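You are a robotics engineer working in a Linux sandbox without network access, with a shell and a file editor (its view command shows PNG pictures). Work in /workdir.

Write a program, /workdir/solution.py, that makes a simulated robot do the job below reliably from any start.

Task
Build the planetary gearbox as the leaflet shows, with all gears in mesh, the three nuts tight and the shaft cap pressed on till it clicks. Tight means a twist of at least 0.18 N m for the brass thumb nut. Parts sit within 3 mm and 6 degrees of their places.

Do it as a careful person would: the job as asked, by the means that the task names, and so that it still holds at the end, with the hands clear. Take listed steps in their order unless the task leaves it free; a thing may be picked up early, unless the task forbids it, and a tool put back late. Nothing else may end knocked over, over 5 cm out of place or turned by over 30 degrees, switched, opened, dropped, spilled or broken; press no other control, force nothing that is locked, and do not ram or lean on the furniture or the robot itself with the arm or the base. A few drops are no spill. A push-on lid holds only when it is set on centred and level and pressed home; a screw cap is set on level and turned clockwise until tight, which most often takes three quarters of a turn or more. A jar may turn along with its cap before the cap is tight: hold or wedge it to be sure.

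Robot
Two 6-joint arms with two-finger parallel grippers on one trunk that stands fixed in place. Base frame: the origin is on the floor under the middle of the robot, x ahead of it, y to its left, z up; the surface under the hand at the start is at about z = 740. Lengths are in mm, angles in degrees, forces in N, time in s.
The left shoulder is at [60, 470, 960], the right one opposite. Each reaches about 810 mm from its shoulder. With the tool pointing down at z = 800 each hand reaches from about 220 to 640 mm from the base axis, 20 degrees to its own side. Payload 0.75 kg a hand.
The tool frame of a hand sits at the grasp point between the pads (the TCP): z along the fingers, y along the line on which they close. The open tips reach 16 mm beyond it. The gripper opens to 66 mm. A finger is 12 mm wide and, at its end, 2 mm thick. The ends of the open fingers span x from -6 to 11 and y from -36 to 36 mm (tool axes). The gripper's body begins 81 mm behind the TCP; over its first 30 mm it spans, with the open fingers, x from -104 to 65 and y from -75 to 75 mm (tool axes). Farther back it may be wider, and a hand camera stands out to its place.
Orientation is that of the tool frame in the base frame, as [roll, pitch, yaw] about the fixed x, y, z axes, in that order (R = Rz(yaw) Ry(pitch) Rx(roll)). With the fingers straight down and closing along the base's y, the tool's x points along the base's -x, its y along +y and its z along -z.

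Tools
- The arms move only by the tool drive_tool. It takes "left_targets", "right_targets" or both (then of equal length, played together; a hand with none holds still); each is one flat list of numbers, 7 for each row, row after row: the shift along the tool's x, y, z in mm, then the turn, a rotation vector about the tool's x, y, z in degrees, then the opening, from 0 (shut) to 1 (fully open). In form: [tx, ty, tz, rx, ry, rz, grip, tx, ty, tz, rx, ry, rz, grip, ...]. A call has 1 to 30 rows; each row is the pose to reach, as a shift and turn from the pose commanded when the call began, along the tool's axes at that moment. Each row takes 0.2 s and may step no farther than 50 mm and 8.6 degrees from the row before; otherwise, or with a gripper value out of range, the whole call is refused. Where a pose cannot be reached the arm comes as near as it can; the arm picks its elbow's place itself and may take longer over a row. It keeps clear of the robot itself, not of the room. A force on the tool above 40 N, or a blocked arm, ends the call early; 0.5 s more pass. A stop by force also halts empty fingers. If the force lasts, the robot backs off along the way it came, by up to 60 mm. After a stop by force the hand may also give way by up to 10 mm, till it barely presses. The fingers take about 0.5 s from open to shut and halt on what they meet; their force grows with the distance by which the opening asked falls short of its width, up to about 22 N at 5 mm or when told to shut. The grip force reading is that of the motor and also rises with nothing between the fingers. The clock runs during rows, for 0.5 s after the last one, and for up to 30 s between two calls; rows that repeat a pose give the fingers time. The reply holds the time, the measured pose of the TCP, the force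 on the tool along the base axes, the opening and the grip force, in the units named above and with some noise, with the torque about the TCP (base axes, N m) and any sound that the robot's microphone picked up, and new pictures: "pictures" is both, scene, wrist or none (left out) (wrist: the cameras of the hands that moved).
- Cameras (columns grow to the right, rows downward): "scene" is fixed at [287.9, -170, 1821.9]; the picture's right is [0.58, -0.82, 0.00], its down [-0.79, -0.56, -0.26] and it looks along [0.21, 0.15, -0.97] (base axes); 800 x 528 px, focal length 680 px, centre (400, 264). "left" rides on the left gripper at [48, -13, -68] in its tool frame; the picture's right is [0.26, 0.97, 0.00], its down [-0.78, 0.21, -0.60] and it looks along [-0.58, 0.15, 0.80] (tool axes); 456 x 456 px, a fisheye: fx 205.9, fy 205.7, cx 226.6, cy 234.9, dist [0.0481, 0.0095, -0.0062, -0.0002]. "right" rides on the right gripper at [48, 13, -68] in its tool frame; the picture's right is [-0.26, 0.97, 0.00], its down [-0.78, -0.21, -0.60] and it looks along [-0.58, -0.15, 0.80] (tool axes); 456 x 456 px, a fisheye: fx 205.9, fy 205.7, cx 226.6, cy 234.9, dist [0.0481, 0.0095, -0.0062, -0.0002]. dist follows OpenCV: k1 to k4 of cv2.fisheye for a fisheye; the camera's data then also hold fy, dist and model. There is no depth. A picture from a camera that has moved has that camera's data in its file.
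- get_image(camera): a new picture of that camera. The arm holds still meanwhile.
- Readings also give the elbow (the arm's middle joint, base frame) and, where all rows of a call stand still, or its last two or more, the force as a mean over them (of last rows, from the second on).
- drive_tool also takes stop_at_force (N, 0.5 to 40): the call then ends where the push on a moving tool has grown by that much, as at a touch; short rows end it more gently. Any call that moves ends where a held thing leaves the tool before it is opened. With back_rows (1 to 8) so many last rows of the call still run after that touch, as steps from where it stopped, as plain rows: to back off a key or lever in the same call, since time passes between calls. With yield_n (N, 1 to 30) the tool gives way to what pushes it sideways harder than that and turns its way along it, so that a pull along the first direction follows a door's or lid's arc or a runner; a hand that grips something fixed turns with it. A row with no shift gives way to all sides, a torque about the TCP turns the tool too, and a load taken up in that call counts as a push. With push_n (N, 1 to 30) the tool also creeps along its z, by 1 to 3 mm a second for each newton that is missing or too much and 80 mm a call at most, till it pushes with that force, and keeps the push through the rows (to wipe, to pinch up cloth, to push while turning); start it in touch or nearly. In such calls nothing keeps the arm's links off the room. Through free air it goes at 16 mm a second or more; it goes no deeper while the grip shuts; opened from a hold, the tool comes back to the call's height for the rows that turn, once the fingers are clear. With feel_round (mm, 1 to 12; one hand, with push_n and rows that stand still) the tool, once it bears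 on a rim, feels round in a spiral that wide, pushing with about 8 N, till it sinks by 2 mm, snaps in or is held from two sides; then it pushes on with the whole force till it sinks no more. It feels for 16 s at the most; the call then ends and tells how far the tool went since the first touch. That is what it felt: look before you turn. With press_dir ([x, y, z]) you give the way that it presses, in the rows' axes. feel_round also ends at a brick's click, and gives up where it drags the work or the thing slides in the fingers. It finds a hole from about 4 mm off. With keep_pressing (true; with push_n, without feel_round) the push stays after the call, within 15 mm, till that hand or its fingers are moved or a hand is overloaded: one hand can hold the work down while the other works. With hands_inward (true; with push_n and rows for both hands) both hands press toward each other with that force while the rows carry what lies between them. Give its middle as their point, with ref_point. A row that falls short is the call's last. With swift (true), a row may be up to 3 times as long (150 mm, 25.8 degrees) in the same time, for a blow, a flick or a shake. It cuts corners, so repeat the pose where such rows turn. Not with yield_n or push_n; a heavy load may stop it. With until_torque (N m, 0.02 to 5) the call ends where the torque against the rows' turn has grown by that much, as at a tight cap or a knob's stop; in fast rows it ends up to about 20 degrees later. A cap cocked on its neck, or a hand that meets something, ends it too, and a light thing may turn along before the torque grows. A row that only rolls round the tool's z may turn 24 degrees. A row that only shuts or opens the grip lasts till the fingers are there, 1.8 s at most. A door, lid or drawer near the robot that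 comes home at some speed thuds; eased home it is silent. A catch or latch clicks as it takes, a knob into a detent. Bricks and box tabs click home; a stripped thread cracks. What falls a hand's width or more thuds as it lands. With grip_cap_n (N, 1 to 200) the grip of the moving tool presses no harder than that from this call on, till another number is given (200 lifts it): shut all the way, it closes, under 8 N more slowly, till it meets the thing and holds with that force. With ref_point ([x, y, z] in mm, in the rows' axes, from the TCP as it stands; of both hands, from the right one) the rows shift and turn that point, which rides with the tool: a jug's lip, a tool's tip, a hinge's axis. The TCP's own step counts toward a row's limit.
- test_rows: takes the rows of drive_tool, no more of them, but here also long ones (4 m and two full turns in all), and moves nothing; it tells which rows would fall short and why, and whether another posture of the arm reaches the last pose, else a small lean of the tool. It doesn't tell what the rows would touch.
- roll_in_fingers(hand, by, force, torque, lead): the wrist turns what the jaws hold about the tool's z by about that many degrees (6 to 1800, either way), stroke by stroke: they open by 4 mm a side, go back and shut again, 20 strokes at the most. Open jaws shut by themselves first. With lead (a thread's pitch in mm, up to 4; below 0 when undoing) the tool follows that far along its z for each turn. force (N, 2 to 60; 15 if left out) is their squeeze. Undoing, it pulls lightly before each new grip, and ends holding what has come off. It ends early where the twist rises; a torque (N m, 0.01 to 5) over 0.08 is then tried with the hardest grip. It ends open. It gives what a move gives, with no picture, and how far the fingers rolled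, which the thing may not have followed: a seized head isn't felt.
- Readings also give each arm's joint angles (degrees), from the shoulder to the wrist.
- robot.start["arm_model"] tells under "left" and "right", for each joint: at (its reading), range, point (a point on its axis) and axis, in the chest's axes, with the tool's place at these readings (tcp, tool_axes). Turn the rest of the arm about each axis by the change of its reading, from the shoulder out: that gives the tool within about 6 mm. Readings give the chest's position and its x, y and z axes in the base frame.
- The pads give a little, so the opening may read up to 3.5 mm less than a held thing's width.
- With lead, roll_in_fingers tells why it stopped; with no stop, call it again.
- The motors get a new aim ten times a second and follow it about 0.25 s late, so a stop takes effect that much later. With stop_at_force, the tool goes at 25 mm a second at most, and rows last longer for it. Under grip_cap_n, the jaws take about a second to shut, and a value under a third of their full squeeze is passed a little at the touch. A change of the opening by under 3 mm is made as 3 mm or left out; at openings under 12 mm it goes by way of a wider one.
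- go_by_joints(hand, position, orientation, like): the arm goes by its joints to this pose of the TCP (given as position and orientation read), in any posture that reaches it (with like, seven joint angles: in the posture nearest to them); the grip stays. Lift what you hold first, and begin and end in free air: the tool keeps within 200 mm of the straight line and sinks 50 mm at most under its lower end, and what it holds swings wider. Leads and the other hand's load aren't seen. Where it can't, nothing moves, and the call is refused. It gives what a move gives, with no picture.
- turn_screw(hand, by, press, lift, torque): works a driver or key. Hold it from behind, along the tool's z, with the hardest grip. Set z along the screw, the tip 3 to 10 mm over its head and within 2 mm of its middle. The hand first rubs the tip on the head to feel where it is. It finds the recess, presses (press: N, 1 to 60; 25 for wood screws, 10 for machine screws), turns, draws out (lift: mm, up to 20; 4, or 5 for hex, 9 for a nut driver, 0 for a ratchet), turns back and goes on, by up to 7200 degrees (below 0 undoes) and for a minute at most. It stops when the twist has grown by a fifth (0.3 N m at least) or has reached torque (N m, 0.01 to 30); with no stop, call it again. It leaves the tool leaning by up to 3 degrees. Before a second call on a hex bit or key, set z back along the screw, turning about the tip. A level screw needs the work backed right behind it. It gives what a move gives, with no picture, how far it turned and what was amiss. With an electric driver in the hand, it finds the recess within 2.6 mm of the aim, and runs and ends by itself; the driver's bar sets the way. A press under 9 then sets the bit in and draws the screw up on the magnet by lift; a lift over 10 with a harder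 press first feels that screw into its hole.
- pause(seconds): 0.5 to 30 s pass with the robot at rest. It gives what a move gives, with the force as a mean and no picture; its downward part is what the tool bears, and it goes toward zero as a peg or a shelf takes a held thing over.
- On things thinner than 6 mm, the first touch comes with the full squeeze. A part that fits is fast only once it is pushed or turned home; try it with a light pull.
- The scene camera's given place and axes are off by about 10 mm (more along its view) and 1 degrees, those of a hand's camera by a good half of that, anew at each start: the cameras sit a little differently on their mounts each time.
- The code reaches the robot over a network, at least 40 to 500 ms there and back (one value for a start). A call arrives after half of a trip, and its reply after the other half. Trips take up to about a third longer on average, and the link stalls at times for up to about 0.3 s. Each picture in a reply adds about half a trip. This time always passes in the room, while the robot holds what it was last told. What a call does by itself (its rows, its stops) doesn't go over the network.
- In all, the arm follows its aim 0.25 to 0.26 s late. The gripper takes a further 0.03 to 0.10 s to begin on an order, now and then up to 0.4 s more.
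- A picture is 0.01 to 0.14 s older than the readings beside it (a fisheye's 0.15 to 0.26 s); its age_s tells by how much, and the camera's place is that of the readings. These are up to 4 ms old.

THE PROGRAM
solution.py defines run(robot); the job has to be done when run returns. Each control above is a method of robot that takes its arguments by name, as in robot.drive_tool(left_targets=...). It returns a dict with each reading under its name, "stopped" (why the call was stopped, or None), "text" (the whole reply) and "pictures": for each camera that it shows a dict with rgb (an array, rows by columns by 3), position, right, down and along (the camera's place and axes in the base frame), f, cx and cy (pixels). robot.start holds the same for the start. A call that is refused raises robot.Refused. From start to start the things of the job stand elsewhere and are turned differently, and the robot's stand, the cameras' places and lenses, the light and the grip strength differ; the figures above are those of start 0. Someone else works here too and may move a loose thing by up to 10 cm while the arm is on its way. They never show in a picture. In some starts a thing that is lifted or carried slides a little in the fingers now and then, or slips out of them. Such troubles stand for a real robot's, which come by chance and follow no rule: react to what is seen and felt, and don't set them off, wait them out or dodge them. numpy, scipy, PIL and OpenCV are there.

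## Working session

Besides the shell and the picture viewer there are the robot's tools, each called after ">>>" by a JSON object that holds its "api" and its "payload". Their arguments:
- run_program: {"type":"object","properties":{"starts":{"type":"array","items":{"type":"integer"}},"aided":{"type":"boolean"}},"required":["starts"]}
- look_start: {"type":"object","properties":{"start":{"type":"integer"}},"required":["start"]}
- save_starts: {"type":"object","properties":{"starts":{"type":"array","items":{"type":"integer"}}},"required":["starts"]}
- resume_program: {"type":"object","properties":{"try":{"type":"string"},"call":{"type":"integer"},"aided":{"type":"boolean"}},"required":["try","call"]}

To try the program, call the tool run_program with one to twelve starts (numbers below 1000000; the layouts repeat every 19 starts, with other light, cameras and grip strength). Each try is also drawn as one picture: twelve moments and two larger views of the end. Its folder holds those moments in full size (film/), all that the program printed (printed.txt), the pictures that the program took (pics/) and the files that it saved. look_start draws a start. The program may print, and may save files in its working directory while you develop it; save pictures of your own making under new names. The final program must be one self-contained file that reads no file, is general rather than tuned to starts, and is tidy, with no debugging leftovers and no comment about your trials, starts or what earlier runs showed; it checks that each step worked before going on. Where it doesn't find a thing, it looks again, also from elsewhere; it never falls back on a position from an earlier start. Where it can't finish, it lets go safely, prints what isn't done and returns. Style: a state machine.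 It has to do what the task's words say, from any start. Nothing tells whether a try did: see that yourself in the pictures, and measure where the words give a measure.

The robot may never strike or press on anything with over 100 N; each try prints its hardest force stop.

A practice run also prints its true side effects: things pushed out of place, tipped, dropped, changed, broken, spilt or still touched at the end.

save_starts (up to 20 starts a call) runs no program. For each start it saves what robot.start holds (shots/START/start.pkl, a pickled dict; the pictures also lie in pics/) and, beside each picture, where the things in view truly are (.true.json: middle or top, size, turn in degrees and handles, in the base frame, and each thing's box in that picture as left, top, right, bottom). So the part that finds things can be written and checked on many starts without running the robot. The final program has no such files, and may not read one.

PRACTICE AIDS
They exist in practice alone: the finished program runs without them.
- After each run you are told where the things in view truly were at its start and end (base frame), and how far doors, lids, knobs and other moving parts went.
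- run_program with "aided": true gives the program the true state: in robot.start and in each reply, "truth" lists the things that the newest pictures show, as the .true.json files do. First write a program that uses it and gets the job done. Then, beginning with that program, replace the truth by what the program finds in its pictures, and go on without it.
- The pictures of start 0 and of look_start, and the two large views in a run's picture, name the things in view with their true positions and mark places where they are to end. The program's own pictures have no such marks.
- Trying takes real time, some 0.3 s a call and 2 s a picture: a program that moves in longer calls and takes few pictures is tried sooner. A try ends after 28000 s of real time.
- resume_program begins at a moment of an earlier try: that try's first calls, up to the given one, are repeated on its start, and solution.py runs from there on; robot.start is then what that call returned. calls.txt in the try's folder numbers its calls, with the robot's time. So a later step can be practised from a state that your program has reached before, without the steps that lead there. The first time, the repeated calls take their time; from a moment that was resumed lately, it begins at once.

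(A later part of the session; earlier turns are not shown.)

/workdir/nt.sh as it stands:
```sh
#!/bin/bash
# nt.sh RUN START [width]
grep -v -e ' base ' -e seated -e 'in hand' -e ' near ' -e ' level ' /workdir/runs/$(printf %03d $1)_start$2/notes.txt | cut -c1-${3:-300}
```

```bash
cd /workdir && cat src/e_plan.py dev/x0.py dev/harness.py
```

```text
# --------------------------------------------------------------------------------------
# Choosing the hand and the hold with which a part is taken and set down
# --------------------------------------------------------------------------------------
LEANS = (22, 28, 33, 37, 41, 44, 47, 50)
TAKING_ROOM, LEAVING_ROOM = 14.0, 7.0


class Carry:
    """A way to carry a part: the hand, its hold, the tool in the part's frame and where the part is to go."""

    def __init__(self, hand, hold, tool, goal, cost):
        self.hand, self.hold, self.tool, self.goal, self.cost = hand, hold, tool, goal, cost


def crowding(tool, gap, drums, floor):
    """What it costs that the gripper comes this near to the drums and the floor."""
    fingers, body = (apply(tool, points) for points in gripper_at(round(gap)))
    drums = drums[np.linalg.norm(drums[:, :2] - tool[:2, 3], axis=1) < 200 + drums[:, 3]]
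    room = min(fingers[:, 2].min() - floor + 5, body[:, 2].min() - BOARD - 2)
    if len(drums):
        room = min(room, clearance(fingers, drums), clearance(fingers + 10 * UP, drums) - 3, clearance(body, drums) - 4)
    return np.inf if room < 1.0 else 8.0 / room


gripper_at = functools.lru_cache(None)(gripper_points)


def lowest_point(kind, frame):
    return frame[2, 3] - kind.depth * frame[2, 2] - kind.radius * np.sin(np.radians(lean_of(frame)))


def ways_to_take(hand, kind, frame, drums):
    """(cost, hold, tool in the part's frame) for all ways in which this hand can take a part, the best first."""
    ways, floor = [], min(BOARD, lowest_point(kind, frame))
    drums = np.vstack([drums, placed_bulk(kind.shape, frame)])
    for lean in LEANS:
        tools = np.array([hold.tool(lean) for hold in kind.holds])
        costs = hand.strain(frame @ tools) + ((lean - 36) / 12) ** 2
        sides = np.sign(hand.joints_for(frame @ tools)[:, 5])
        kept = {}
        for index in np.argsort(costs)[:np.isfinite(costs).sum()]:
            hold, tool = kind.holds[index], frame @ tools[index]
            group = sides[index], round(hold.azimuth % kind.period if kind.period else 0), hold.width
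            if len(kept.get(group, ())) < 1 or kept[group][0] > costs[index] + hold.cost + 0.6:
                cost = costs[index] + hold.cost + crowding(tool, hold.width + TAKING_ROOM, drums, floor) + awkward_view(tool)
                if cost < kept.get(group, (np.inf,))[0]:
                    kept[group] = cost, hold, tools[index]
        ways += kept.values()
    return sorted(ways, key=lambda way: way[0])


def awkward_view(tool):
    """What it costs that the camera is not above the fingers."""
    return (max(0.0, 0.25 - tool[2, 0]) * 4) ** 2


def way_to_leave(hand, hold, tool, goals, drums, side, limit=np.inf):
    """The cost and the goal at which a part in this hold is best let go."""
    tools = goals @ tool
    costs = hand.strain(tools) + 2.5 * (np.sign(hand.joints_for(tools)[:, 5]) != side)
    best = limit, None
    for index in np.argsort(costs):
        if costs[index] + 0.3 >= best[0]:
            break
        cost = costs[index] + crowding(tools[index], hold.width + LEAVING_ROOM, drums, TABLE)
        if cost < best[0]:
            best = cost, goals[index]
    return best


def plan_carry(hands, kind, frame, goals, drums, limit=np.inf):
    """The best way to bring a part from its frame to one of the goals, or None."""
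    best = None
    for hand in hands:
        for cost, hold, tool in ways_to_take(hand, kind, frame, drums):
            if cost >= limit:
                break
            rest, goal = way_to_leave(hand, hold, tool, goals, drums, np.sign(hand.joints_for(frame @ tool)[5]), limit - cost)
            if goal is not None:
                best, limit = Carry(hand, hold, tool, goal, cost + rest), cost + rest
    return best


def turned_goals(frame, period):
    """All poses in which a part that looks the same after this turn fills the frame."""
    return np.array([spun(frame, angle) for angle in np.arange(0.0, 359.0, period or 4.0)])
def park_pose(hand):
    place = hand.shoulder[:3, 3] + hand.shoulder[:3, :3] @ (330, -hand.sign * 20, 60)
    return pose(place, tool_axes(hand.bearing_to(place) - hand.sign * 20, 25))


def calibrate(robot):
    hands = [Hand(robot, 'left'), Hand(robot, 'right')]
    for hand in hands:
        hand.move(park_pose(hand), pace=45)
    work = None
    for hand in hands:
        shots = []
        for gap in (66, 33, 10):
            hand.opening = gap
            shots.append(hand.move(hand.view_pose((470, hand.sign * (60 + 2.5 * gap)), 960), pace=45, look=True))
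        hand.fingers = fit_mount(shots, hand.given_mount)
        hand.mount = hand.fingers.frame
        fit, shot = max(((find_base(hand.locate(s), DISC_LEVEL), s) for s in shots), key=lambda p: p[0].count if p[0] else 0)
        note(hand.side, 'mount', twist_between(hand.given_mount, hand.mount), hand.fingers.share, 'base', fit.frame[:3, 3], heading(fit.frame[:, 0]), fit.share)
        work = pose(np.r_[fit.frame[:2, 3], DISC_LEVEL], about_z(heading(fit.frame[:, 0])))
        hand.shoulder = inverse(work) @ hand.shoulder
        hand.locate(shot)
        fit.frame = inverse(work) @ fit.frame
        hand.learn(shot, fit)
        hand.opening = 66
        for back, height, swing, lean in ((40, 130, 20, 40), (150, 110, 15, 50), (30, 110, 55, 45), (110, 190, 60, 20), (60, 90, 15, 30), (0, 75, 25, 42)):
            place = -back * toward(hand.bearing_to((0, 0)) - hand.sign * swing)
            shot = hand.move(hand.view_pose(place, height, swing, lean), pace=45, look=True)
            fit = fit_shape([shot], base_shape(), np.eye(4), (3, 3, 3, 15, 15, 15), (14, 10, 7, 4, 2.5, 1.5, 1.5))
            if fit.share < .6:
                note('weak', fit.share)
                fit = find_base(shot, 0.0)
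            if fit is None or fit.share < .45:
                note('no fit', fit and fit.share)
                continue
            hand.learn(shot, fit)
            note(twist_between(np.eye(4), fit.frame), fit.share, fit.count, 'q', hand.joints.round())
        note('offsets', hand.offsets, 'shoulder', twist_between(np.eye(4), hand.shoulder), 'mount', twist_between(hand.fingers.frame, hand.mount))
        for joints, base, weight in hand.sightings:
            note('   res', twist_between(np.eye(4), hand.tool_at(joints) @ hand.mount @ base))
        hand.move(raised(hand.tool, 80), park_pose(hand), pace=45)
    return hands


G = np.array([3., 0, 9])


def at(point, azimuth, lean):
    R = tool_axes(azimuth, lean)
    return pose(np.asarray(point) - R @ G, R)


def err(hand, goal):
    return (hand.tool[:3, 3] - goal[:3, 3]).round(1)


def status(hand, t=''):
    r = hand.reply
    note(t, 'G', apply(hand.tool, CORNER).round(1), 'F', np.array(r[hand.side + '_force']), 'gap', hand.gap, (r['stopped'] or '')[28:75],
         [l for l in r['text'].split('\n') if not l.startswith(('left', 'right', 'chest', 't:', 'stopped'))])


def descend(hand, goal, heights=(20, 8, 3, 0)):
    for h in heights:
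        hand.move(raised(goal, h), pace=12)
    if length(err(hand, goal)) > 1.5: note('descended', err(hand, goal))


def true_of(hand, name, near):
    hand.shot()
    t = min(truths(name.split()[0] if name!='ring gear' else name), key=lambda t: length(np.array(t['centre']) - O - near), default=None)
    note('TRUE', t and '%s %s tilt %s yaw %s' % (t['name'], top_of(t), t['tilt'], t['yaw']))
    return t


O = np.array([525, 10, 756.5])


def at_corner(point, azimuth, lean, back=1.0):
    R = tool_axes(azimuth, lean)
    return pose(np.asarray(point) + back * toward(azimuth) - R @ CORNER, R)


def top_of(t):
    return np.r_[t['centre'][:2], t['foot_top_z'][1]] - O


def pick(hand, top, bite, width, swing=20, lean=40, azimuth=None):
    goal = at_corner(top - bite * UP, hand.bearing_to(top) - hand.sign * swing if azimuth is None else azimuth, lean)
    hand.opening = min(66, width + 14)
    hand.move(pose(np.r_[hand.tool[:2, 3], max(120, hand.tool[2, 3])], hand.tool[:3, :3]), pose(np.r_[goal[:2, 3], 120], goal[:3, :3]), raised(goal, 50), pace=40, look=True)
    hand.move(raised(goal, 25), look=True)
    descend(hand, goal, (12, 4, 0))
    hand.grip(0, look=True)
    held = inverse(hand.tool) @ pose(np.r_[top[:2], top[2]])
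    status(hand, 'gripped')
    hand.move(raised(hand.tool, 20), pose(np.r_[hand.tool[:2, 3], 125], hand.tool[:3, :3]), look=True)
    return inverse(goal) @ pose(top) if abs(hand.gap - width) < 4 else None, held


def see_base(hand, base, shot=None, **k):
    shot = shot or hand.shot()
    f = fit_shape([shot], base_shape(**k), base, (.3, .3, 2, 3, 3, 2), (6, 4, 2.5, 1.5, 1.5))
    note('base', twist_between(np.eye(4), f.frame), f.share, f.count)
    return f.frame


def hover(hand, held, top, swing=20, lean=40, gap=3, azimuth=None):
    azimuth = hand.bearing_to(top) - hand.sign * swing if azimuth is None else azimuth
    R = tool_axes(azimuth, lean)
    goal = pose(top - R @ held[:3, 3], R)
    descend(hand, raised(goal, gap), (30, 12, 4, 0))
    return goal


def push(hand, n, feel=None, **k):
    down = [float(v) for v in -hand.tool[2, :3]]
    t = hand.reply['t']
    hand.send([hand.joints - hand.slack], hold=k.pop('hold', 1), push_n=n, press_dir=down, **(dict(feel_round=feel) if feel else {}), **k)
    hand.slack = np.zeros(6)
    status(hand, f'push {n} {feel} {hand.reply["t"] - t:.1f}s')


def release(hand, width):
    hand.grip(min(66, width + 10), look=True)
    hand.move(raised(hand.tool, 20), raised(hand.tool, 60), look=True)


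# ---------------- development harness ----------------
import pickle, os, time, traceback
np.set_printoptions(precision=2, suppress=True, linewidth=200)
LOG = []
NOTES = []


def note(*a):
    NOTES.append('%4d ' % Spy.calls + ' '.join(str(np.round(x, 2)) if isinstance(x, (float, np.ndarray, np.floating)) else str(x) for x in a))


class Spy:
    calls = 0
    truth = None

    def __init__(self, robot):
        self.robot = robot
        self.start = robot.start
        self.Refused = robot.Refused
        Spy.truth = robot.start.get('truth')

    def __getattr__(self, name):
        if name.startswith('__'):
        def call(**k):
            r = getattr(self.robot, name)(**k)
            Spy.calls += 1
            if r.get('truth'):
                Spy.truth = r['truth']
            LOG.append(dict(kind='call', n=Spy.calls, name=name, k=k, r={a: b for a, b in r.items() if a != 'pictures'}))
            return r
        return call


_shot = Hand.shot


def _logged(self, reply=None):
    s = _shot(self, reply)
    s.n = Spy.calls
    LOG.append(dict(kind='shot', n=Spy.calls, side=self.side, jpg=cv2.imencode('.png', s.rgb.astype(np.uint8))[1], joints=s.joints, gap=s.gap,
                    camera=s.camera, mount=s.mount, truth=Spy.truth, marks=[], shot=s))
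    s.marks = LOG[-1]['marks']
    return s


Hand.shot = _logged


def checkpoint(name, state):
    hands = [h for h in (state.values() if isinstance(state, dict) else vars(state).values()) if isinstance(h, Hand)]
    for h in (state.get('hands', []) if isinstance(state, dict) else getattr(state, 'hands', [])):
        hands.append(h)

    class P(pickle.Pickler):
        def persistent_id(self, o):
            if isinstance(o, Spy):
                return 'robot'
            if isinstance(o, Lens):
                return 'lens'
            if isinstance(o, Kind):
                return 'class ' + [k for k, v in globals().items() if v is o][0]
            if isinstance(o, type) and o.__name__ in globals() and globals()[o.__name__] is o and o.__module__ == __name__:
                return 'class ' + o.__name__
    with open(f'cp_{name}.pkl', 'wb') as f:
        P(f).dump((Spy.calls, state))
    note('checkpoint', name)


def restore(path, robot):
    lens = Lens(pickle.load(open('/workdir/shots/0/start.pkl', 'rb'))['pictures']['left'])

    class U(pickle.Unpickler):
        def persistent_load(self, i):
            return robot if i == 'robot' else lens if i == 'lens' else globals()[i[6:]]
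    Spy.calls, state = U(open(path, 'rb')).load()
    return state


def truths(name):
    th = Spy.truth['things'] if isinstance(Spy.truth, dict) else Spy.truth
    return [t for t in th if name in t['name']]


def run(robot):
    t0 = time.time()
    try:
        main(Spy(robot))
    except Exception:
        NOTES.append(traceback.format_exc())
        print(traceback.format_exc()[-600:])
    for e in LOG:
        if e['kind'] == 'shot':
            e['marks'] = [apply(m[1], edges_in_view(e['shot'], *m)[:, :3]) if isinstance(m, tuple) else m for m in e['marks']]
            del e['shot']
    pickle.dump(LOG, open('log.pkl', 'wb'))
    open('notes.txt', 'w').write('\n'.join(NOTES) + '\n')
    print('calls', Spy.calls, 'real', round(time.time() - t0), 'cpu', round(time.process_time()))
```

```bash
cd /workdir && cat dev/x1.py dev/x3.py dev/x4.py dev/x2.py dev/show.py dev/lib.py
```

```text
def seen_level(kind, frame):
    return frame


class Job:
    def __init__(self, hands):
        self.hands, self.base, self.parts, self.holders = hands, np.eye(4), [], np.zeros((0, 4))

    def drums(self, but=None):
        return np.vstack([placed_bulk(BASE_SHAPE, self.base), self.holders]
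                         + [placed_bulk(p.kind.shape, p.frame) for p in self.parts if p is not but])

    def solids(self, but=None):
        return [d for p in self.parts if p is not but for d in placed_solids(p.kind.shape, p.frame)]

    def seated(self, kind):
        return [p for p in self.parts if p.kind is kind and p.seat is not None]

    def anchor(self, shot, reaches=(6, 4, 2.5, 1.5, 1.5)):
        early = not self.seated(PLANET)
        shape = base_shape(sockets=[k for k in range(3) if k not in [p.seat for p in self.seated(DOWEL)]], pocket=not self.seated(SUN),
                           ledges=not self.seated(RING))
        others = self.solids()
        if self.seated(COVER):
            shape = base_shape(True, (), False, False, False)
            cover = COVER.shape.points.copy()
            for k in (0, 3, 6):
                cover[:, k:k + 3] = cover[:, k:k + 3] @ about_z(60).T
            cover[:, 2] += 43.3
            shape.points = np.vstack([shape.points, cover])
            self.seated(COVER)[0].frame = self.base @ pose(43 * UP, about_z(60))
            others = self.solids()
        f = fit_shape([shot], shape, self.base, (.3, .3, 2, 3, 3, 2), reaches, others)
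        shot.marks.append((shape, f.frame, others))
        note('base', twist_between(np.eye(4), f.frame), f.share, f.count)
        if f.share > .4:
            move = f.frame @ inverse(self.base)
            for p in self.parts:
                if p.seat is not None:
                    p.frame = move @ p.frame
            self.base = f.frame

    def refit(self, shots, part, spread, reaches=(4, 2.5, 1.5, 1.5), frame=None, tag=''):
        f = fit_shape(shots, part.kind.shape, part.frame if frame is None else frame, spread, reaches,
                      self.solids(part) + placed_solids(BASE_SHAPE, self.base))
        for s in shots:
            s.marks.append((part.kind.shape, f.frame))
        note(tag, part.kind.name, f.frame[:3, 3], 'tilt', turn_of(f.frame @ inverse(levelled(f.frame)))[:2], 'yaw %.1f' % yaw_of(f.frame), '%.2f' % f.share, f.count)
        return f

    def inspect(self, hand, part, tool):
        hand.opening = 66
        back = -unit(tool[:3, 2] * (1, 1, 0))
        up = 14 + max(b[2] for b in part.kind.shape.bulk) + part.frame[2, 3] - apply(tool, CORNER)[2] + part.kind.radius * np.sin(np.radians(lean_of(part.frame)))
        first = hand.travel(shifted(tool, (up + 25) * UP + 55 * back), self.safe(), look=True)
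        second = hand.move(raised(tool, up + 8), look=True)
        kind = part.kind
        best = max(((edge_strength(second, kind.shape, F), k, F) for k, F in enumerate(
            spun(shifted(part.frame, (x, y, 0)), a) for x in (-4, -2, 0, 2, 4) for y in (-4, -2, 0, 2, 4)
            for a in (np.arange(0, kind.period, kind.period / 6) if 0 < kind.period < 60 else (0,)))))[2]
        tilt = 0.01 if kind is DOWEL else 5
        f = fit_shape([second], kind.shape, best, (tilt, tilt, 5, 4, 4, 1.5), (4, 3, 2, 1.5))
        f = self.refit([first, second], part, (tilt, tilt, 5, 4, 4, 3), (4, 3, 2, 1.5), f.frame, 'inspect')
        if lean_of(f.frame) < 4 and kind is not RING:
            f = self.refit([first, second], part, (.01, .01, 5, 4, 4, 3), (2, 1.5), levelled(f.frame), 'level')
        part.frame = f.frame

    def use(self, hand):
        for other in self.hands:
            if other is not hand and length(other.tool[:3, 3] - park_pose(other)[:3, 3]) > 40:
                other.travel(park_pose(other), self.safe())

    def safe(self):
        return max(self.drums()[:, 2]) + 22

    def fetch(self, part, goals):
        t = time.process_time()
        carry = plan_carry(self.hands, part.kind, part.frame, goals, self.drums(part))
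        hand = carry.hand
        self.use(hand)
        self.inspect(hand, part, part.frame @ carry.tool)
        carry = plan_carry([hand], part.kind, part.frame, goals, self.drums(part))
        goal = part.frame @ carry.tool
        note('carry', hand.side, carry.cost, 'lean', 180 - lean_of(carry.tool), 'az', heading(goal[:, 2]), heading((carry.goal @ carry.tool)[:, 2]),
             hand.joints_for(goal).round(), hand.joints_for(carry.goal @ carry.tool).round(), 'cpu', time.process_time() - t)
        hand.opening = min(66, carry.hold.width + TAKING_ROOM)
        up = hand.tool[2, 3] - goal[2, 3]
        if length(twist_between(goal, hand.tool)[:3]) > 25:
            hand.travel(raised(goal, up), self.safe())
        else:
            hand.move(raised(goal, up))
        shot = hand.move(raised(goal, 12), pace=12, look=True)
        part.frame = self.refit([shot], part, (.01, .01, 2, 2, 2, .3), tag='near').frame
        goal = part.frame @ carry.tool
        for _ in range(9):
            miss = apply(goal, CORNER) - apply(hand.tool, CORNER)
            if miss[2] > -0.8:
                break
            hand.glide(np.r_[0.6 * miss[:2], min(-1.2, max(0.6 * miss[2], -5))], CORNER)
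        note('at grasp', miss, _)
        held = inverse(hand.tool) @ part.frame
        hand.grip(0, look=True)
        status(hand, 'gripped')
        shift = twist_between(pose(CORNER) , inverse(hand.tool) @ part.frame @ carry.tool @ pose(CORNER))
        held = inverse(hand.tool) @ part.frame
        held[1, 3] -= apply(held, carry.hold.point)[1]
        hand.move(raised(hand.tool, 8), raised(hand.tool, 25), pace=8)
        shot = hand.move(raised(hand.tool, 20), look=True)
        carry.held = held
        self.see_held(shot, part, carry)
        return carry

    def see_held(self, shot, part, carry):
        tilt = 0.01 if part.kind is DOWEL else 4
        f = self.refit([shot], part, (tilt, tilt, 4, 2, 2, .1 if part.kind is DOWEL else 1), frame=shot.tool @ carry.held, tag='held')
        if f.share > .4:
            carry.held = inverse(shot.tool) @ f.frame
            part.frame = f.frame
        note('   in hand', twist_between(np.eye(4), carry.tool @ carry.held))

    def lower(self, part, carry, goal, rim, free, aim=(0, 0, 0), waits=5, roll=2.5, patience=5):
        hand, kind = carry.hand, part.kind
        foot = apply(carry.held, -kind.depth * UP)
        target = apply(goal, -kind.depth * UP) + aim
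        owed, stalls, log, lowest = 0, 0, [], 99
        for count in range(60):
            miss = target - apply(hand.tool, foot)
            rise, off = -miss[2], length(miss[:2])
            if rise < lowest - 1:
                lowest, stalls = rise, 0
            near = rise < rim + 1.2
            log.append('%.1f(%.1f %.1f)' % (rise, *miss[:2]))
            if rise <= free or owed > 14 or stalls >= patience or hand.reply['stopped']:
                break
            if rise > rim + 2.8:
                down = min(4, max(1.3, (rise - rim - 2) / 2))
                hand.glide(np.r_[.5 * miss[:2], -down], foot)
            elif rise > rim + .3 and off > .5 and waits:
                down, waits = 0, waits - 1
                hand.glide(np.r_[.5 * miss[:2], 0], foot, .6 * (-1) ** waits)
            elif owed < 2.8 or not near:
                down = 1.6 if rise > rim - 2 else min(2.6, max(1.3, rise - free + .4))
                hand.glide(np.r_[.5 * (off > .5) * miss[:2], -down], foot)
            else:
                down, stalls = (0.8 if stalls else -1), stalls + 1
                hand.jiggle(np.r_[.8 * miss[:2], -down], foot, 0.8 + 0.35 * stalls, roll)
                log.append('J')
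                down = max(down, 0)
            sunk = rise + (target - apply(hand.tool, foot))[2]
            owed = max(0, owed + down - sunk)
            if not near and rise - sunk < rim + 1.2:
                owed = min(owed, 1)
        part.frame = hand.tool @ carry.held
        note('lowered to %.1f' % rise, 'steps', count, 'owed %.1f' % owed, ' '.join(log), twist_between(part.frame, goal)[:3])
        return rise

    def bring(self, part, carry, target, rim):
        """target() gives the seat's frame; hover over it"""
        hand = carry.hand
        def goal():
            seat = target()
            return min(turned_goals(seat, part.kind.period), key=lambda g: length(turn_of(g[:3, :3].T @ carry.goal[:3, :3])))
        tool = goal() @ inverse(carry.held)
        top = placed_bulk(BASE_SHAPE, self.base)[:, 2].max() if not self.seated(SUN) else 66
        up = max(rim + 22, top + 8 - (goal()[2, 3] - part.kind.depth))
        shot = hand.travel(shifted(tool, up * UP - min(28, part.kind.radius + 12) * unit(tool[:3, 2] * (1, 1, 0))), top + 8, look=True)
        self.see_held(shot, part, carry)
        self.anchor(shot, (10, 7, 4, 2.5, 1.5, 1.5))
        self.see_seated([shot])
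        hand.move(*(raised(goal() @ inverse(carry.held), h) for h in (up, (up + rim + 18) / 2, rim + 18)), pace=12)
        shot = hand.move(raised(goal() @ inverse(carry.held), rim + 7), pace=10, look=True)
        self.see_held(shot, part, carry)
        self.anchor(shot)
        return goal()

    def see_seated(self, shots):
        for p in self.parts:
            if p.seat is not None and p.kind in (DOWEL, SUN, PLANET) and not self.seated(COVER):
                f = max((fit_shape(shots, p.kind.shape, spun(p.frame, a), (.01, .01, 4, 1.5, 1.5, .01), (4, 2.5, 1.5, 1.5), self.solids(p) + placed_solids(BASE_SHAPE, self.base))
                         for a in ((0, -6, 6, 10) if p.kind.period else (0,))), key=lambda f: f.count)
                note('seated', p.kind.name, p.seat, twist_between(p.frame, f.frame), f.share, f.count)
                if f.share > .4 and f.count > 15:
                    p.frame = f.frame
                for s in shots:
                    s.marks.append((p.kind.shape, p.frame))

    def let_go(self, part, carry):
        hand = carry.hand
        hand.grip(carry.hold.width + LEAVING_ROOM, look=True)
        hand.move(raised(hand.tool, 10), raised(hand.tool, 25), pace=10)
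        hand.opening = 66
        shots = []
        for shift in (20 * UP, 5 * UP - 55 * unit(hand.tool[:3, 2] * (1, 1, 0))):
            shot = hand.move(shifted(hand.tool, shift), look=True)
            old = self.base
            self.anchor(shot)
            for s in shots:
                s.locate(self.base @ inverse(old) @ s.camera, s.mount)
            shots.append(shot)
        return shots


def truth_parts(job, start):
    import json, glob
    kinds = {'dowel': DOWEL, 'bearing': BEARING, 'sun': SUN, 'planet': PLANET, 'ring': RING, 'cover': COVER, 'nut': NUT, 'crank': CRANK}
    for t in json.load(open('/workdir/dev/parts%d.json' % start)):
        job.parts.append(Part(globals()[t[0]], pose(np.array(t[1]) - O, turn(t[3] if len(t) > 3 else (0, 0, 0)) @ about_z(t[2]))))
    job.holders = np.array([(*p.place[:2], min(p.place[2] - p.kind.depth + 8, 10), 8) for p in job.parts if p.kind in (DOWEL, BEARING, SUN)])


def nearest(job, kind):
    return min((p for p in job.parts if p.kind is kind and p.seat is None), key=lambda p: length(p.place))


def do(job, kind, seat, target, rim, free, part=None):
    part = part or nearest(job, kind)
    note('=====', kind.name, seat)
    carry = job.fetch(part, turned_goals(raised(target(), free), kind.period))
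    job.holders = job.holders[np.linalg.norm(job.holders[:, :2] - part.place[:2], axis=1) > -1]
    goal = job.bring(part, carry, target, rim)
    job.carry = carry
    checkpoint(f'{kind.name[:4]}{seat}_hover', job)
    finish(job, part, carry, seat, goal, rim, free)


def finish(job, part, carry, seat, goal, rim, free):
    kind = part.kind
    for attempt in range(4):
        rise = job.lower(part, carry, goal, rim, free)
        shot = carry.hand.shot()
        job.see_held(shot, part, carry)
        job.anchor(shot)
        true_of(carry.hand, kind.name, goal[:3, 3])
        if rise < free + 1.5:
            break
        hop(job, carry, goal, rim)
    part.seat, part.frame = seat, goal
    shots = job.let_go(part, carry)
    part.frame = job.refit(shots, part, (.01, .01, 4, 1, 1, 2) if kind is DOWEL else (2, 2, 4, 1, 1, 2), tag='result').frame
    true_of(carry.hand, kind.name, goal[:3, 3])
    checkpoint(f'{kind.name[:4]}{seat}', job)


def over(job, kind, seat, z):
    p = [p for p in job.seated(kind) if p.seat == seat][0]
    top = apply(inverse(job.base), p.place)
    return job.base @ pose((top[0], top[1], z))


def hop(job, carry, goal, rim):
    hand = carry.hand
    hand.move(raised(hand.tool, 6), pace=8)
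    hand.move(raised(goal @ inverse(carry.held), rim + 18), pace=10)
    return hand.move(raised(goal @ inverse(carry.held), rim + 7), pace=10, look=True)
def planet_goal(job, k):
    sun = job.seated(SUN)[0]
    seat = over(job, DOWEL, k, 27.0)
    phi = heading(seat[:3, 3] - sun.place)
    return pose(seat[:3, 3], about_z(2 * phi - yaw_of(sun.frame) + 190))


def ring_goal(job):
    middle = job.base[:3, 3]
    phases = []
    for p in job.seated(PLANET):
        phi = heading(p.place - middle)
        phases.append(phi + (wrap(yaw_of(p.frame) - phi, 20) + 10) / 3)
    mean = np.angle(np.exp(1j * np.radians(54 * np.array(phases))).sum(), deg=True) / 54

    return pose(apply(job.base, 26 * UP), about_z(mean))


def seat_it(job, kind, seat, target, rim, free, planned=None, n=1, **k):
    part = nearest(job, kind)
    note('=====', kind.name, seat)
    carry = job.fetch(part, turned_goals(raised(target(), planned or free), kind.period))
    job.carry = carry
    checkpoint(f'{kind.name[:4]}{seat}_held', job)
    for attempt in range(n + 3):
        goal = job.bring(part, carry, target, rim)
        rise = job.lower(part, carry, goal, rim, free, **k)
        true_of(carry.hand, kind.name, goal[:3, 3])
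        if rise < free + 2 and attempt >= n - 1: break
        carry.hand.move(raised(carry.hand.tool, 8), pace=8)
    part.seat, part.frame = seat, goal
    shots = job.let_go(part, carry)
    job.see_seated(shots)
    part.frame = job.refit(shots, part, (.01, .01, 4, 1, 1, 2) if kind is DOWEL else (2, 2, 4, 1, 1, 2), tag='result').frame
    true_of(carry.hand, kind.name, goal[:3, 3])
    checkpoint(f'{kind.name[:4]}{seat}', job)
def nut_tool(middle, azimuth, lean, up=True):
    axes = tool_axes(azimuth, lean, up)
    corner = CORNER if up else np.array([8.0, 0, 16])
    return pose(middle - 6.5 * UP + toward(azimuth) - axes @ corner, axes)


def extra(hand):
    return [l for l in hand.reply['text'].split('\n') if not l.startswith(('left', 'right', 'chest', 't:'))]


def tell(hand, name, near):
    t = min(truths(name), key=lambda t: length(np.array(t['centre']) - O - near), default=None)
    return t and '%s z%s tilt %s yaw %s' % (t['centre'][:2], t['foot_top_z'], t['tilt'], t['yaw'])


STIFFNESS = np.array([1.4, 4.3, 2.8, 0.45, 1.7, 0.15])


def lead_for(hand, point, force):
    levers = np.degrees(jacobian(hand.joints + hand.offsets, point)[3:]) / 1000
    return levers.T @ (hand.shoulder[:3, :3].T @ force) / STIFFNESS


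def hold_down(job, hand, angle, force=10):
    spot = apply(job.base, 76 * toward(angle))
    axes = tool_axes(hand.bearing_to(spot) - hand.sign * 18, 28)
    tool = pose(spot - axes @ CORNER, axes)
    hand.opening = 3
    shot = hand.travel(raised(tool, 60), job.safe(), look=True)
    job.anchor(shot, (10, 7, 4, 2.5, 1.5, 1.5))
    spot = apply(job.base, 76 * toward(angle))
    tool = pose(spot - axes @ CORNER, axes)
    hand.move(raised(tool, 30), raised(tool, 10), pace=12)
    for _ in range(8):
        miss = spot - apply(hand.tool, CORNER)
        if miss[2] > -1.5: break
        hand.glide(np.r_[.6 * miss[:2], min(-1.5, .6 * miss[2])], CORNER)
    note('spot', miss, hand.force)
    lead = lead_for(hand, CORNER, -force * UP)
    lead += np.sign(lead) * PLAY * (abs(lead) > .2)
    note('lead', lead)
    hand.send([hand.joints + lead * k / 3 - hand.slack * (1 - k / 3) for k in (1, 2, 3)], hold=2)
    note('pressed', spot - apply(hand.tool, CORNER), hand.force)


def sweep(hand, tools, first, last, **k):
    joints = hand.joints_for(np.array(tools))
    lead = np.tanh(np.diff(joints, axis=0) / .3) * PLAY * .7
    aims = list(joints[1:] + lead)
    start = inverse(forward(hand.joints - hand.slack))
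    rows = []
    for aim, opening in [(hand.joints - hand.slack, first)] + [(a, last) for a in aims + aims[-1:] * k.pop('hold', 0)]:
        step = start @ forward(aim)
        rows += [*step[:3, 3], *turn_of(step), opening / FULL_GAP]
    hand.opening = last
    hand.read(hand.robot.drive_tool(**{hand.side + '_targets': [float(v) for v in rows]}, **k))
    hand.slack = np.zeros(6) if hand.reply['stopped'] else wrap(hand.joints - aims[-1])
def main(robot):
    job = restore('/workdir/runs/028_start0/cp_nut_on.pkl', robot)
    carry = job.carry; hand = carry.hand
    part = min((p for p in job.parts if p.kind is NUT), key=lambda p: -p.place[2])
    middle = part.place.copy()
    radial = hand.bearing_to(middle)
    hand.grip(36)
    hand.move(raised(hand.tool, 10), raised(hand.tool, 30))
    hold_down(job, job.hands[0], 110)
    lean, lo, hi = 36, radial + 8, radial + 54
    hand.move(raised(nut_tool(middle, lo, lean), 25))
    hand.move(nut_tool(middle, lo, lean), pace=10)
    b0, b1 = np.zeros(3), np.zeros(3)
    for k in range(60):
        t = hand.reply['t']
        sweep(hand, [shifted(nut_tool(middle, a, lean), b) for a, b in zip(np.linspace(lo, hi, 5), np.linspace(b1, b0, 5))], 38, 38, swift=True, **(dict(pictures='wrist', hold=1) if k % 4 == 0 else {}))
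        if k % 4 == 0:
            f = job.refit([hand.shot(hand.reply)], part, (.01, .01, .01, 3, 3, 2), (10, 7, 4, 2.5, 1.5), frame=pose(middle))
            if f.share > .5: middle = f.frame[:3, 3].copy()
            note('   TRUE', tell(hand, 'nut', middle), '| base', tell(hand, 'base', middle))
        e0 = apply(hand.tool, CORNER) - apply(nut_tool(middle, hi, lean), CORNER)
        sweep(hand, [shifted(nut_tool(middle, a, lean), b) for a, b in zip(np.linspace(hi, lo, 5), np.linspace(b0, b1, 5))], 0, 0, swift=True)
        e1 = apply(hand.tool, CORNER) - apply(nut_tool(middle, lo, lean), CORNER)
        note(k, e0.round(1), e1.round(1), hand.gap, heading(hand.tool[:, 2]) - lo, hand.reply['right_ft_torque'], extra(hand), '%.1fs' % (hand.reply['t'] - t))
        b0 -= .4 * e0
        b1 -= .4 * e1
        if hand.reply['right_ft_torque'][2] > .25:
            checkpoint('tight', job)
            if (n := globals().get('N', 0)) > 2: break
            globals()['N'] = n + 1
    job.middle = middle
    checkpoint('turned', job)
# show.py run:start cols scale crop(0=full) n1 n2 n3-n4 ...
from lib import *
a=sys.argv; L=[e for e in load(a[1]) if e['kind']=='shot']; ims=[]
for t in a[5:]:
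    lo,hi=(map(int,t.split('-')) if '-' in t else (int(t),int(t)))
    for e in L:
        if lo<=e['n']<=hi:
            s=as_shot(e); h=int(a[4])
            ims.append(draw(s,[] if os.environ.get('RAW') else e['marks'],float(a[3]),(apply(s.tool,[3,0,10.]),h) if h else None,text=e['n']))
mont(ims,'/workdir/v/a.png',int(a[2]),1)
import sys,pickle,time,glob,os
sys.path.insert(0,'/workdir/dev')
for f in sorted(glob.glob('/workdir/src/[a-y]_*.py')): exec(compile(open(f).read(),f,'exec'))
from mont import mont
np.set_printoptions(precision=2,suppress=True,linewidth=200)
def rpy(o): return Rotation.from_euler('xyz',o,degrees=True).as_matrix()
def campose(p): return pose(p['position'],Rotation.from_matrix(np.array([p[k] for k in ('right','down','along')]).T).as_matrix())
SHO={'left':np.array([60,470,960.]),'right':np.array([60,-470,960.])}
def old_shots(run,side):
    L=pickle.load(open(run+'/log.pkl','rb'))
    E=[e for e in L if e['kind']=='pic' and e['side']==side and e['cam']==side]
    C=[inverse(pose(e['r'][side+'_position'],rpy(e['r'][side+'_orientation'])))@campose(e['pic']) for e in E]
    M=pose(np.mean([c[:3,3] for c in C],0),Rotation.from_matrix([c[:3,:3] for c in C]).mean().as_matrix())
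    lens=Lens(E[0]['pic']); S=[]
    for e in E:
        s=Shot(e['pic']['rgb'],lens,backward(shifted(campose(e['pic'])@inverse(M),-SHO[side])),e['r'][side+'_finger_gap']); s.read=campose(e['pic'])@inverse(M); s.e=e; S.append(s)
    return S,M
def draw(shot,items=(),scale=2,crop=None,gam=.65,mask=False,text=''):
    """items: list of point arrays (world) or (shape,frame)"""
    im=(255*(np.clip(shot.rgb[...,::-1],0,255)/255)**gam).astype(np.uint8)
    if mask: im[(shot.free>0)&(shot.free<1.5)]=(255,0,255)
    x0,y0,x1,y1=(0,0,456,456)
    if crop is not None:
        c=shot.pixels(np.array(crop[0],float)).round().astype(int); h=crop[1]; c=np.clip(c,h,456-h); x0,y0,x1,y1=c[0]-h,c[1]-h,c[0]+h,c[1]+h
    im=cv2.resize(im[y0:y1,x0:x1],None,fx=scale,fy=scale,interpolation=cv2.INTER_CUBIC)
    cols=[(0,0,255),(0,255,0),(255,0,255),(0,255,255),(255,255,0)]
    for k,it in enumerate(items):
        P=apply(it[1],edges_in_view(shot,*it)[:,:3]) if isinstance(it,tuple) else np.atleast_2d(it)
        for u in shot.pixels(P):
            p=((u-(x0,y0)+.5)*scale-.5); cv2.circle(im,(int(p[0]*8),int(p[1]*8)),7,cols[k%5],-1,cv2.LINE_AA,3)
    cv2.putText(im,str(text),(4,14),0,.5,(0,255,255),1)
    return im
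_lens=[]
def load(run):
    if not os.path.isdir(run): run=glob.glob(f'/workdir/runs/{run}')[0] if '_start' in run else glob.glob('/workdir/runs/%03d_start%s'%(int(run.split(':')[0]),run.split(':')[1]))[0]
    L=pickle.load(open(run+'/log.pkl','rb'))
    if not _lens: _lens.append(Lens(pickle.load(open('/workdir/shots/0/start.pkl','rb'))['pictures']['left']))
    return L
def as_shot(e):
    s=Shot(cv2.imdecode(e['jpg'],1),_lens[0],e['joints'],e['gap']); s.locate(e['camera'],e['mount']); s.n=e['n']; s.e=e; s.side=e['side']; s.marks=[]; return s
def shots_of(run,lo=0,hi=1e9): return [as_shot(e) for e in load(run) if e['kind']=='shot' and lo<=e['n']<=hi]

def ortho(shot,frame,reach,step,gam=.8,shape=None):
    G=level_grid(np.zeros(3),reach,step); px=shot.pixels(apply(frame,G)).astype(np.float32)
    im=(255*(np.clip(cv2.remap(shot.rgb,px,None,cv2.INTER_CUBIC),0,255)[...,::-1]/255)**gam).astype(np.uint8).copy()
    if shape is not None:
        P=edges_in_view(shot,shape,frame)[:,:3]; e=apply(inverse(frame),shot.eye); P=e+(P-e)*(e[2]/(e[2]-P[:,2:]))
        for p in (P[:,:2]+reach)/step: cv2.circle(im,(int(p[0]*8),int(p[1]*8)),8,(0,0,0) if im[int(np.clip(p[1],0,len(im)-1)),int(np.clip(p[0],0,len(im)-1)),2]>200 else (0,0,255),-1,cv2.LINE_AA,3)
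    return im[::-1].copy()
def groups(build):
    ids=[]; old=Shape.add
    def add(self,places,*a,**k):
        ids.extend([sys._getframe(1).f_code.co_name[0]+str(round(float(np.linalg.norm(places-places.mean(0),axis=1).mean()),1))+'@%d'%np.hypot(*places.mean(0)[:2])]*len(places)); return old(self,places,*a,**k)
    Shape.add=add; sh=build(); Shape.add=old; return sh,ids
def residuals(shots,build,frames):
    sh,ids=groups(build); out={}
    for s,F in zip(shots,frames):
        eye=apply(inverse(F),s.eye); P=sh.points.copy(); P[:,2]-=(((eye-P[:,:3])*P[:,6:9]).sum(1)>0)*P[:,9]
        ok=s.sees(apply(F,P[:,:3]),3.5)&~hidden_by(sh.solids,eye,P[:,:3]); rows,m,w=edge_equations(s,P[ok],inverse(s.camera)@F,3)
        mm=m/np.maximum((rows[:,3:]*P[ok,6:9]).sum(1),.1)
        for i,a,b in zip(np.array(ids)[ok],mm,w):
            if b>.2: out.setdefault(str(i),[]).append(a)
    return {k:'%.2f/%.2f'%(np.median(v),np.median(abs(v-np.median(v)))) for k,v in out.items()}
```

View /workdir/start0/pics/000_scene.png

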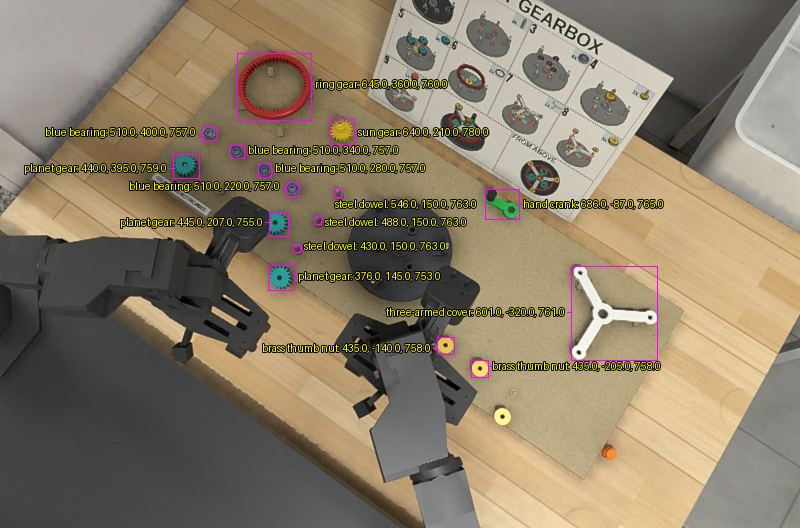

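```bash
cd /workdir && ./nt.sh 30 0 260 | head -40; ls runs/030_start0 runs/030_start0/film | head -40; cat dev/parts0.json
```

```text
1090 spot [-3.05 -0.49 -2.9 ] [-6.53  8.45 21.29]
1090 lead [0.01 2.11 1.78 0.89 0.54 0.  ]
1091 pressed [-3.03 -0.45 -3.01] [-0.04 -1.06 19.7 ]
1094  nut [ 39.04 -60.86  62.7 ] tilt [0. 0.] yaw 0.0 0.11 10
1095 0 [ 0.1 -1.5 -7.2] [ 0.3 -0.4 -6.9] 5.2 0.49 [-0.02, 0.02, 0.05] [] 4.1s
1097 1 [ 0.1 -1.  -5.1] [ 0.4 -0.3 -2.4] 0.0 0.12 [0.01, -0.05, 0.01] ['stopped in row 5 (right hand): the held thing left the tool; the commanded pose is now the measured one'] 4.4s
1099 2 [1.  0.3 4.5] [-0.6 -0.3 -2. ] 0.0 0.87 [-0.01, 0.08, 0.08] [] 3.6s
1101 3 [0.5 2.5 2.3] [-1.1  1.  -2. ] 0.0 0.6 [-0.04, 0.03, 0.05] [] 3.7s
1102  nut [ 38.58 -61.05  62.75] tilt [0. 0.] yaw 0.0 0.15 14
1103 4 [-0.8  1.3  2. ] [-1.8  0.8 -0.8] 0.0 1.29 [-0.06, 0.05, 0.02] [] 4.0s
1105 5 [ 0.4 -0.8  1. ] [-0.7  0.3 -1.2] 0.0 0.69 [-0.02, 0.05, 0.04] [] 3.7s
1107 6 [-0.2  0.   0.4] [ 0.  -0.3 -0.4] 0.0 0.8 [-0.05, 0.01, 0.05] [] 3.6s
1109 7 [0.  0.9 1.2] [-1.   0.5 -0.6] 0.0 1.19 [-0.05, 0.1, 0.04] [] 3.7s
1110  nut [ 39.18 -62.28  62.66] tilt [0. 0.] yaw 0.0 0.11 10
1111 8 [0.  0.1 0.7] [-0.5  0.1 -0.3] 0.0 0.69 [-0.03, 0.03, 0.03] [] 4.0s
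1113 9 [-1.5  0.8  0.4] [0.4 0.2 0.7] 0.0 0.83 [-0.04, 0.0, 0.01] [] 3.6s
1115 10 [ 0.4 -0.1 -1. ] [-0.4  0.5 -0.1] 0.0 0.75 [-0.07, -0.01, 0.07] [] 3.6s
1117 11 [ 0.5  0.  -0.3] [ 1.6 -0.8  0.3] 0.0 0.04 [-0.01, -0.05, -0.03] [] 4.1s
1118  nut [ 39.27 -61.84  62.69] tilt [0. 0.] yaw 0.0 0.11 10
1119 12 [0.7 0.1 0.2] [ 0.1 -0.5 -0.4] 0.0 0.72 [-0.05, 0.01, 0.07] [] 4.0s
1121 13 [-1.1  1.   0.1] [-1.5  0.9 -0.9] 0.0 0.77 [-0.06, 0.0, 0.04] [] 3.9s
1123 14 [ 0.7 -0.3  0.2] [-0.7 -0.3 -0.1] 0.0 0.95 [-0.06, 0.05, 0.03] [] 3.7s
1125 15 [-0.7 -0.2 -0.7] [-0.5  0.2  0.5] 0.0 0.94 [-0.07, -0.01, 0.03] [] 3.6s
1126  nut [ 38.39 -60.98  62.75] tilt [0. 0.] yaw 0.0 0.11 10
1127 16 [0.  0.1 0.2] [0.1 0.2 0.3] 0.0 0.58 [0.01, 0.05, 0.04] [] 4.3s
1129 17 [ 0.3 -1.  -0.1] [ 0.5  0.3 -0. ] 0.0 0.58 [-0.06, 0.03, 0.02] [] 3.6s
1131 18 [ 0.5  0.3 -0.1] [ 0.3 -0.4  0.3] 0.0 1.31 [-0.07, 0.05, 0.03] [] 3.6s
1133 19 [ 0.2  0.2 -0.1] [-0.5 -0.3  0.3] 0.0 0.91 [-0.05, 0.03, 0.02] [] 3.7s
1134  nut [ 38.83 -61.6   62.69] tilt [0. 0.] yaw 0.0 0.12 11
1135 20 [-0.7 -0.7  0.4] [0.4 0.4 0.1] 0.0 0.65 [-0.06, 0.02, -0.01] [] 3.9s
1137 21 [ 0.5 -0.5 -0.2] [ 0.5 -1.3 -0.3] 0.0 0.96 [-0.05, 0.06, 0.07] [] 3.7s
1139 22 [-0.2  0.  -0.5] [-0.4  0.6 -0.1] 0.0 0.96 [-0.02, 0.03, 0.06] [] 3.6s
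1141 23 [-0.2  0.3  0.1] [-0.4  0.1 -0.5] 0.0 1.02 [-0.05, 0.02, -0.02] [] 3.6s
1142  nut [ 39.05 -62.27  62.69] tilt [0. 0.] yaw 0.0 0.14 13
1143 24 [-0.   0.   0.1] [-0.4  0.6 -0.8] 0.0 0.76 [-0.06, 0.03, 0.0] [] 4.0s
1145 25 [0.1 0.1 0.5] [ 1.6  0.1 -0.2] 0.0 0.98 [-0.04, 0.05, 0.05] [] 3.8s
1147 26 [ 0.2 -0.2 -0.7] [-0.9 -0.1  0.8] 0.0 0.76 [-0.07, 0.05, 0.04] [] 3.6s
1149 27 [-0.3 -0.6  0. ] [ 0.2 -0.4  0.3] 0.0 1.09 [-0.08, 0.01, 0.04] [] 3.7s
1150  nut [ 39.26 -61.7   62.72] tilt [0. 0.] yaw 0.0 0.11 10
1151 28 [-1.   1.6  0.2] [0.1 0.6 0.2] 0.0 0.65 [-0.07, 0.0, 0.06] [] 3.9s
runs/030_start0:
calls.txt
cp_turned.pkl
film
film.png
log.pkl
notes.txt
pics
printed.txt
solution.py

runs/030_start0/film:
00_1318s.png
01_1318s.png
02_1388s.png
03_1388s.png
04_1388s.png
05_1462s.png
06_1462s.png
07_1540s.png
08_1540s.png
09_1540s.png
10_1566s.png
11_1566s.png
[["DOWEL",[430,150,778],0],["DOWEL",[488,150,778],0],["DOWEL",[546,150,778],0],
["BEARING",[510,220,761],0],["BEARING",[510,280,761],0],["BEARING",[510,340,761],0],["BEARING",[510,400,761],0],
["SUN",[640,210,771],-90],["PLANET",[440,395,766],-90],["PLANET",[445,207,762],-16],["PLANET",[374,145,760],53,[0,-17,0]],
["RING",[645,360,767],148],["COVER",[620,-320,766],60],["CRANK",[686,-104,756.5],92],
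["NUT",[435,-140,765],0],["NUT",[435,-205,765],0],["NUT",[396,-279,762],0],["CAP",[438,-443,758],0,[28,0,0]]]
```

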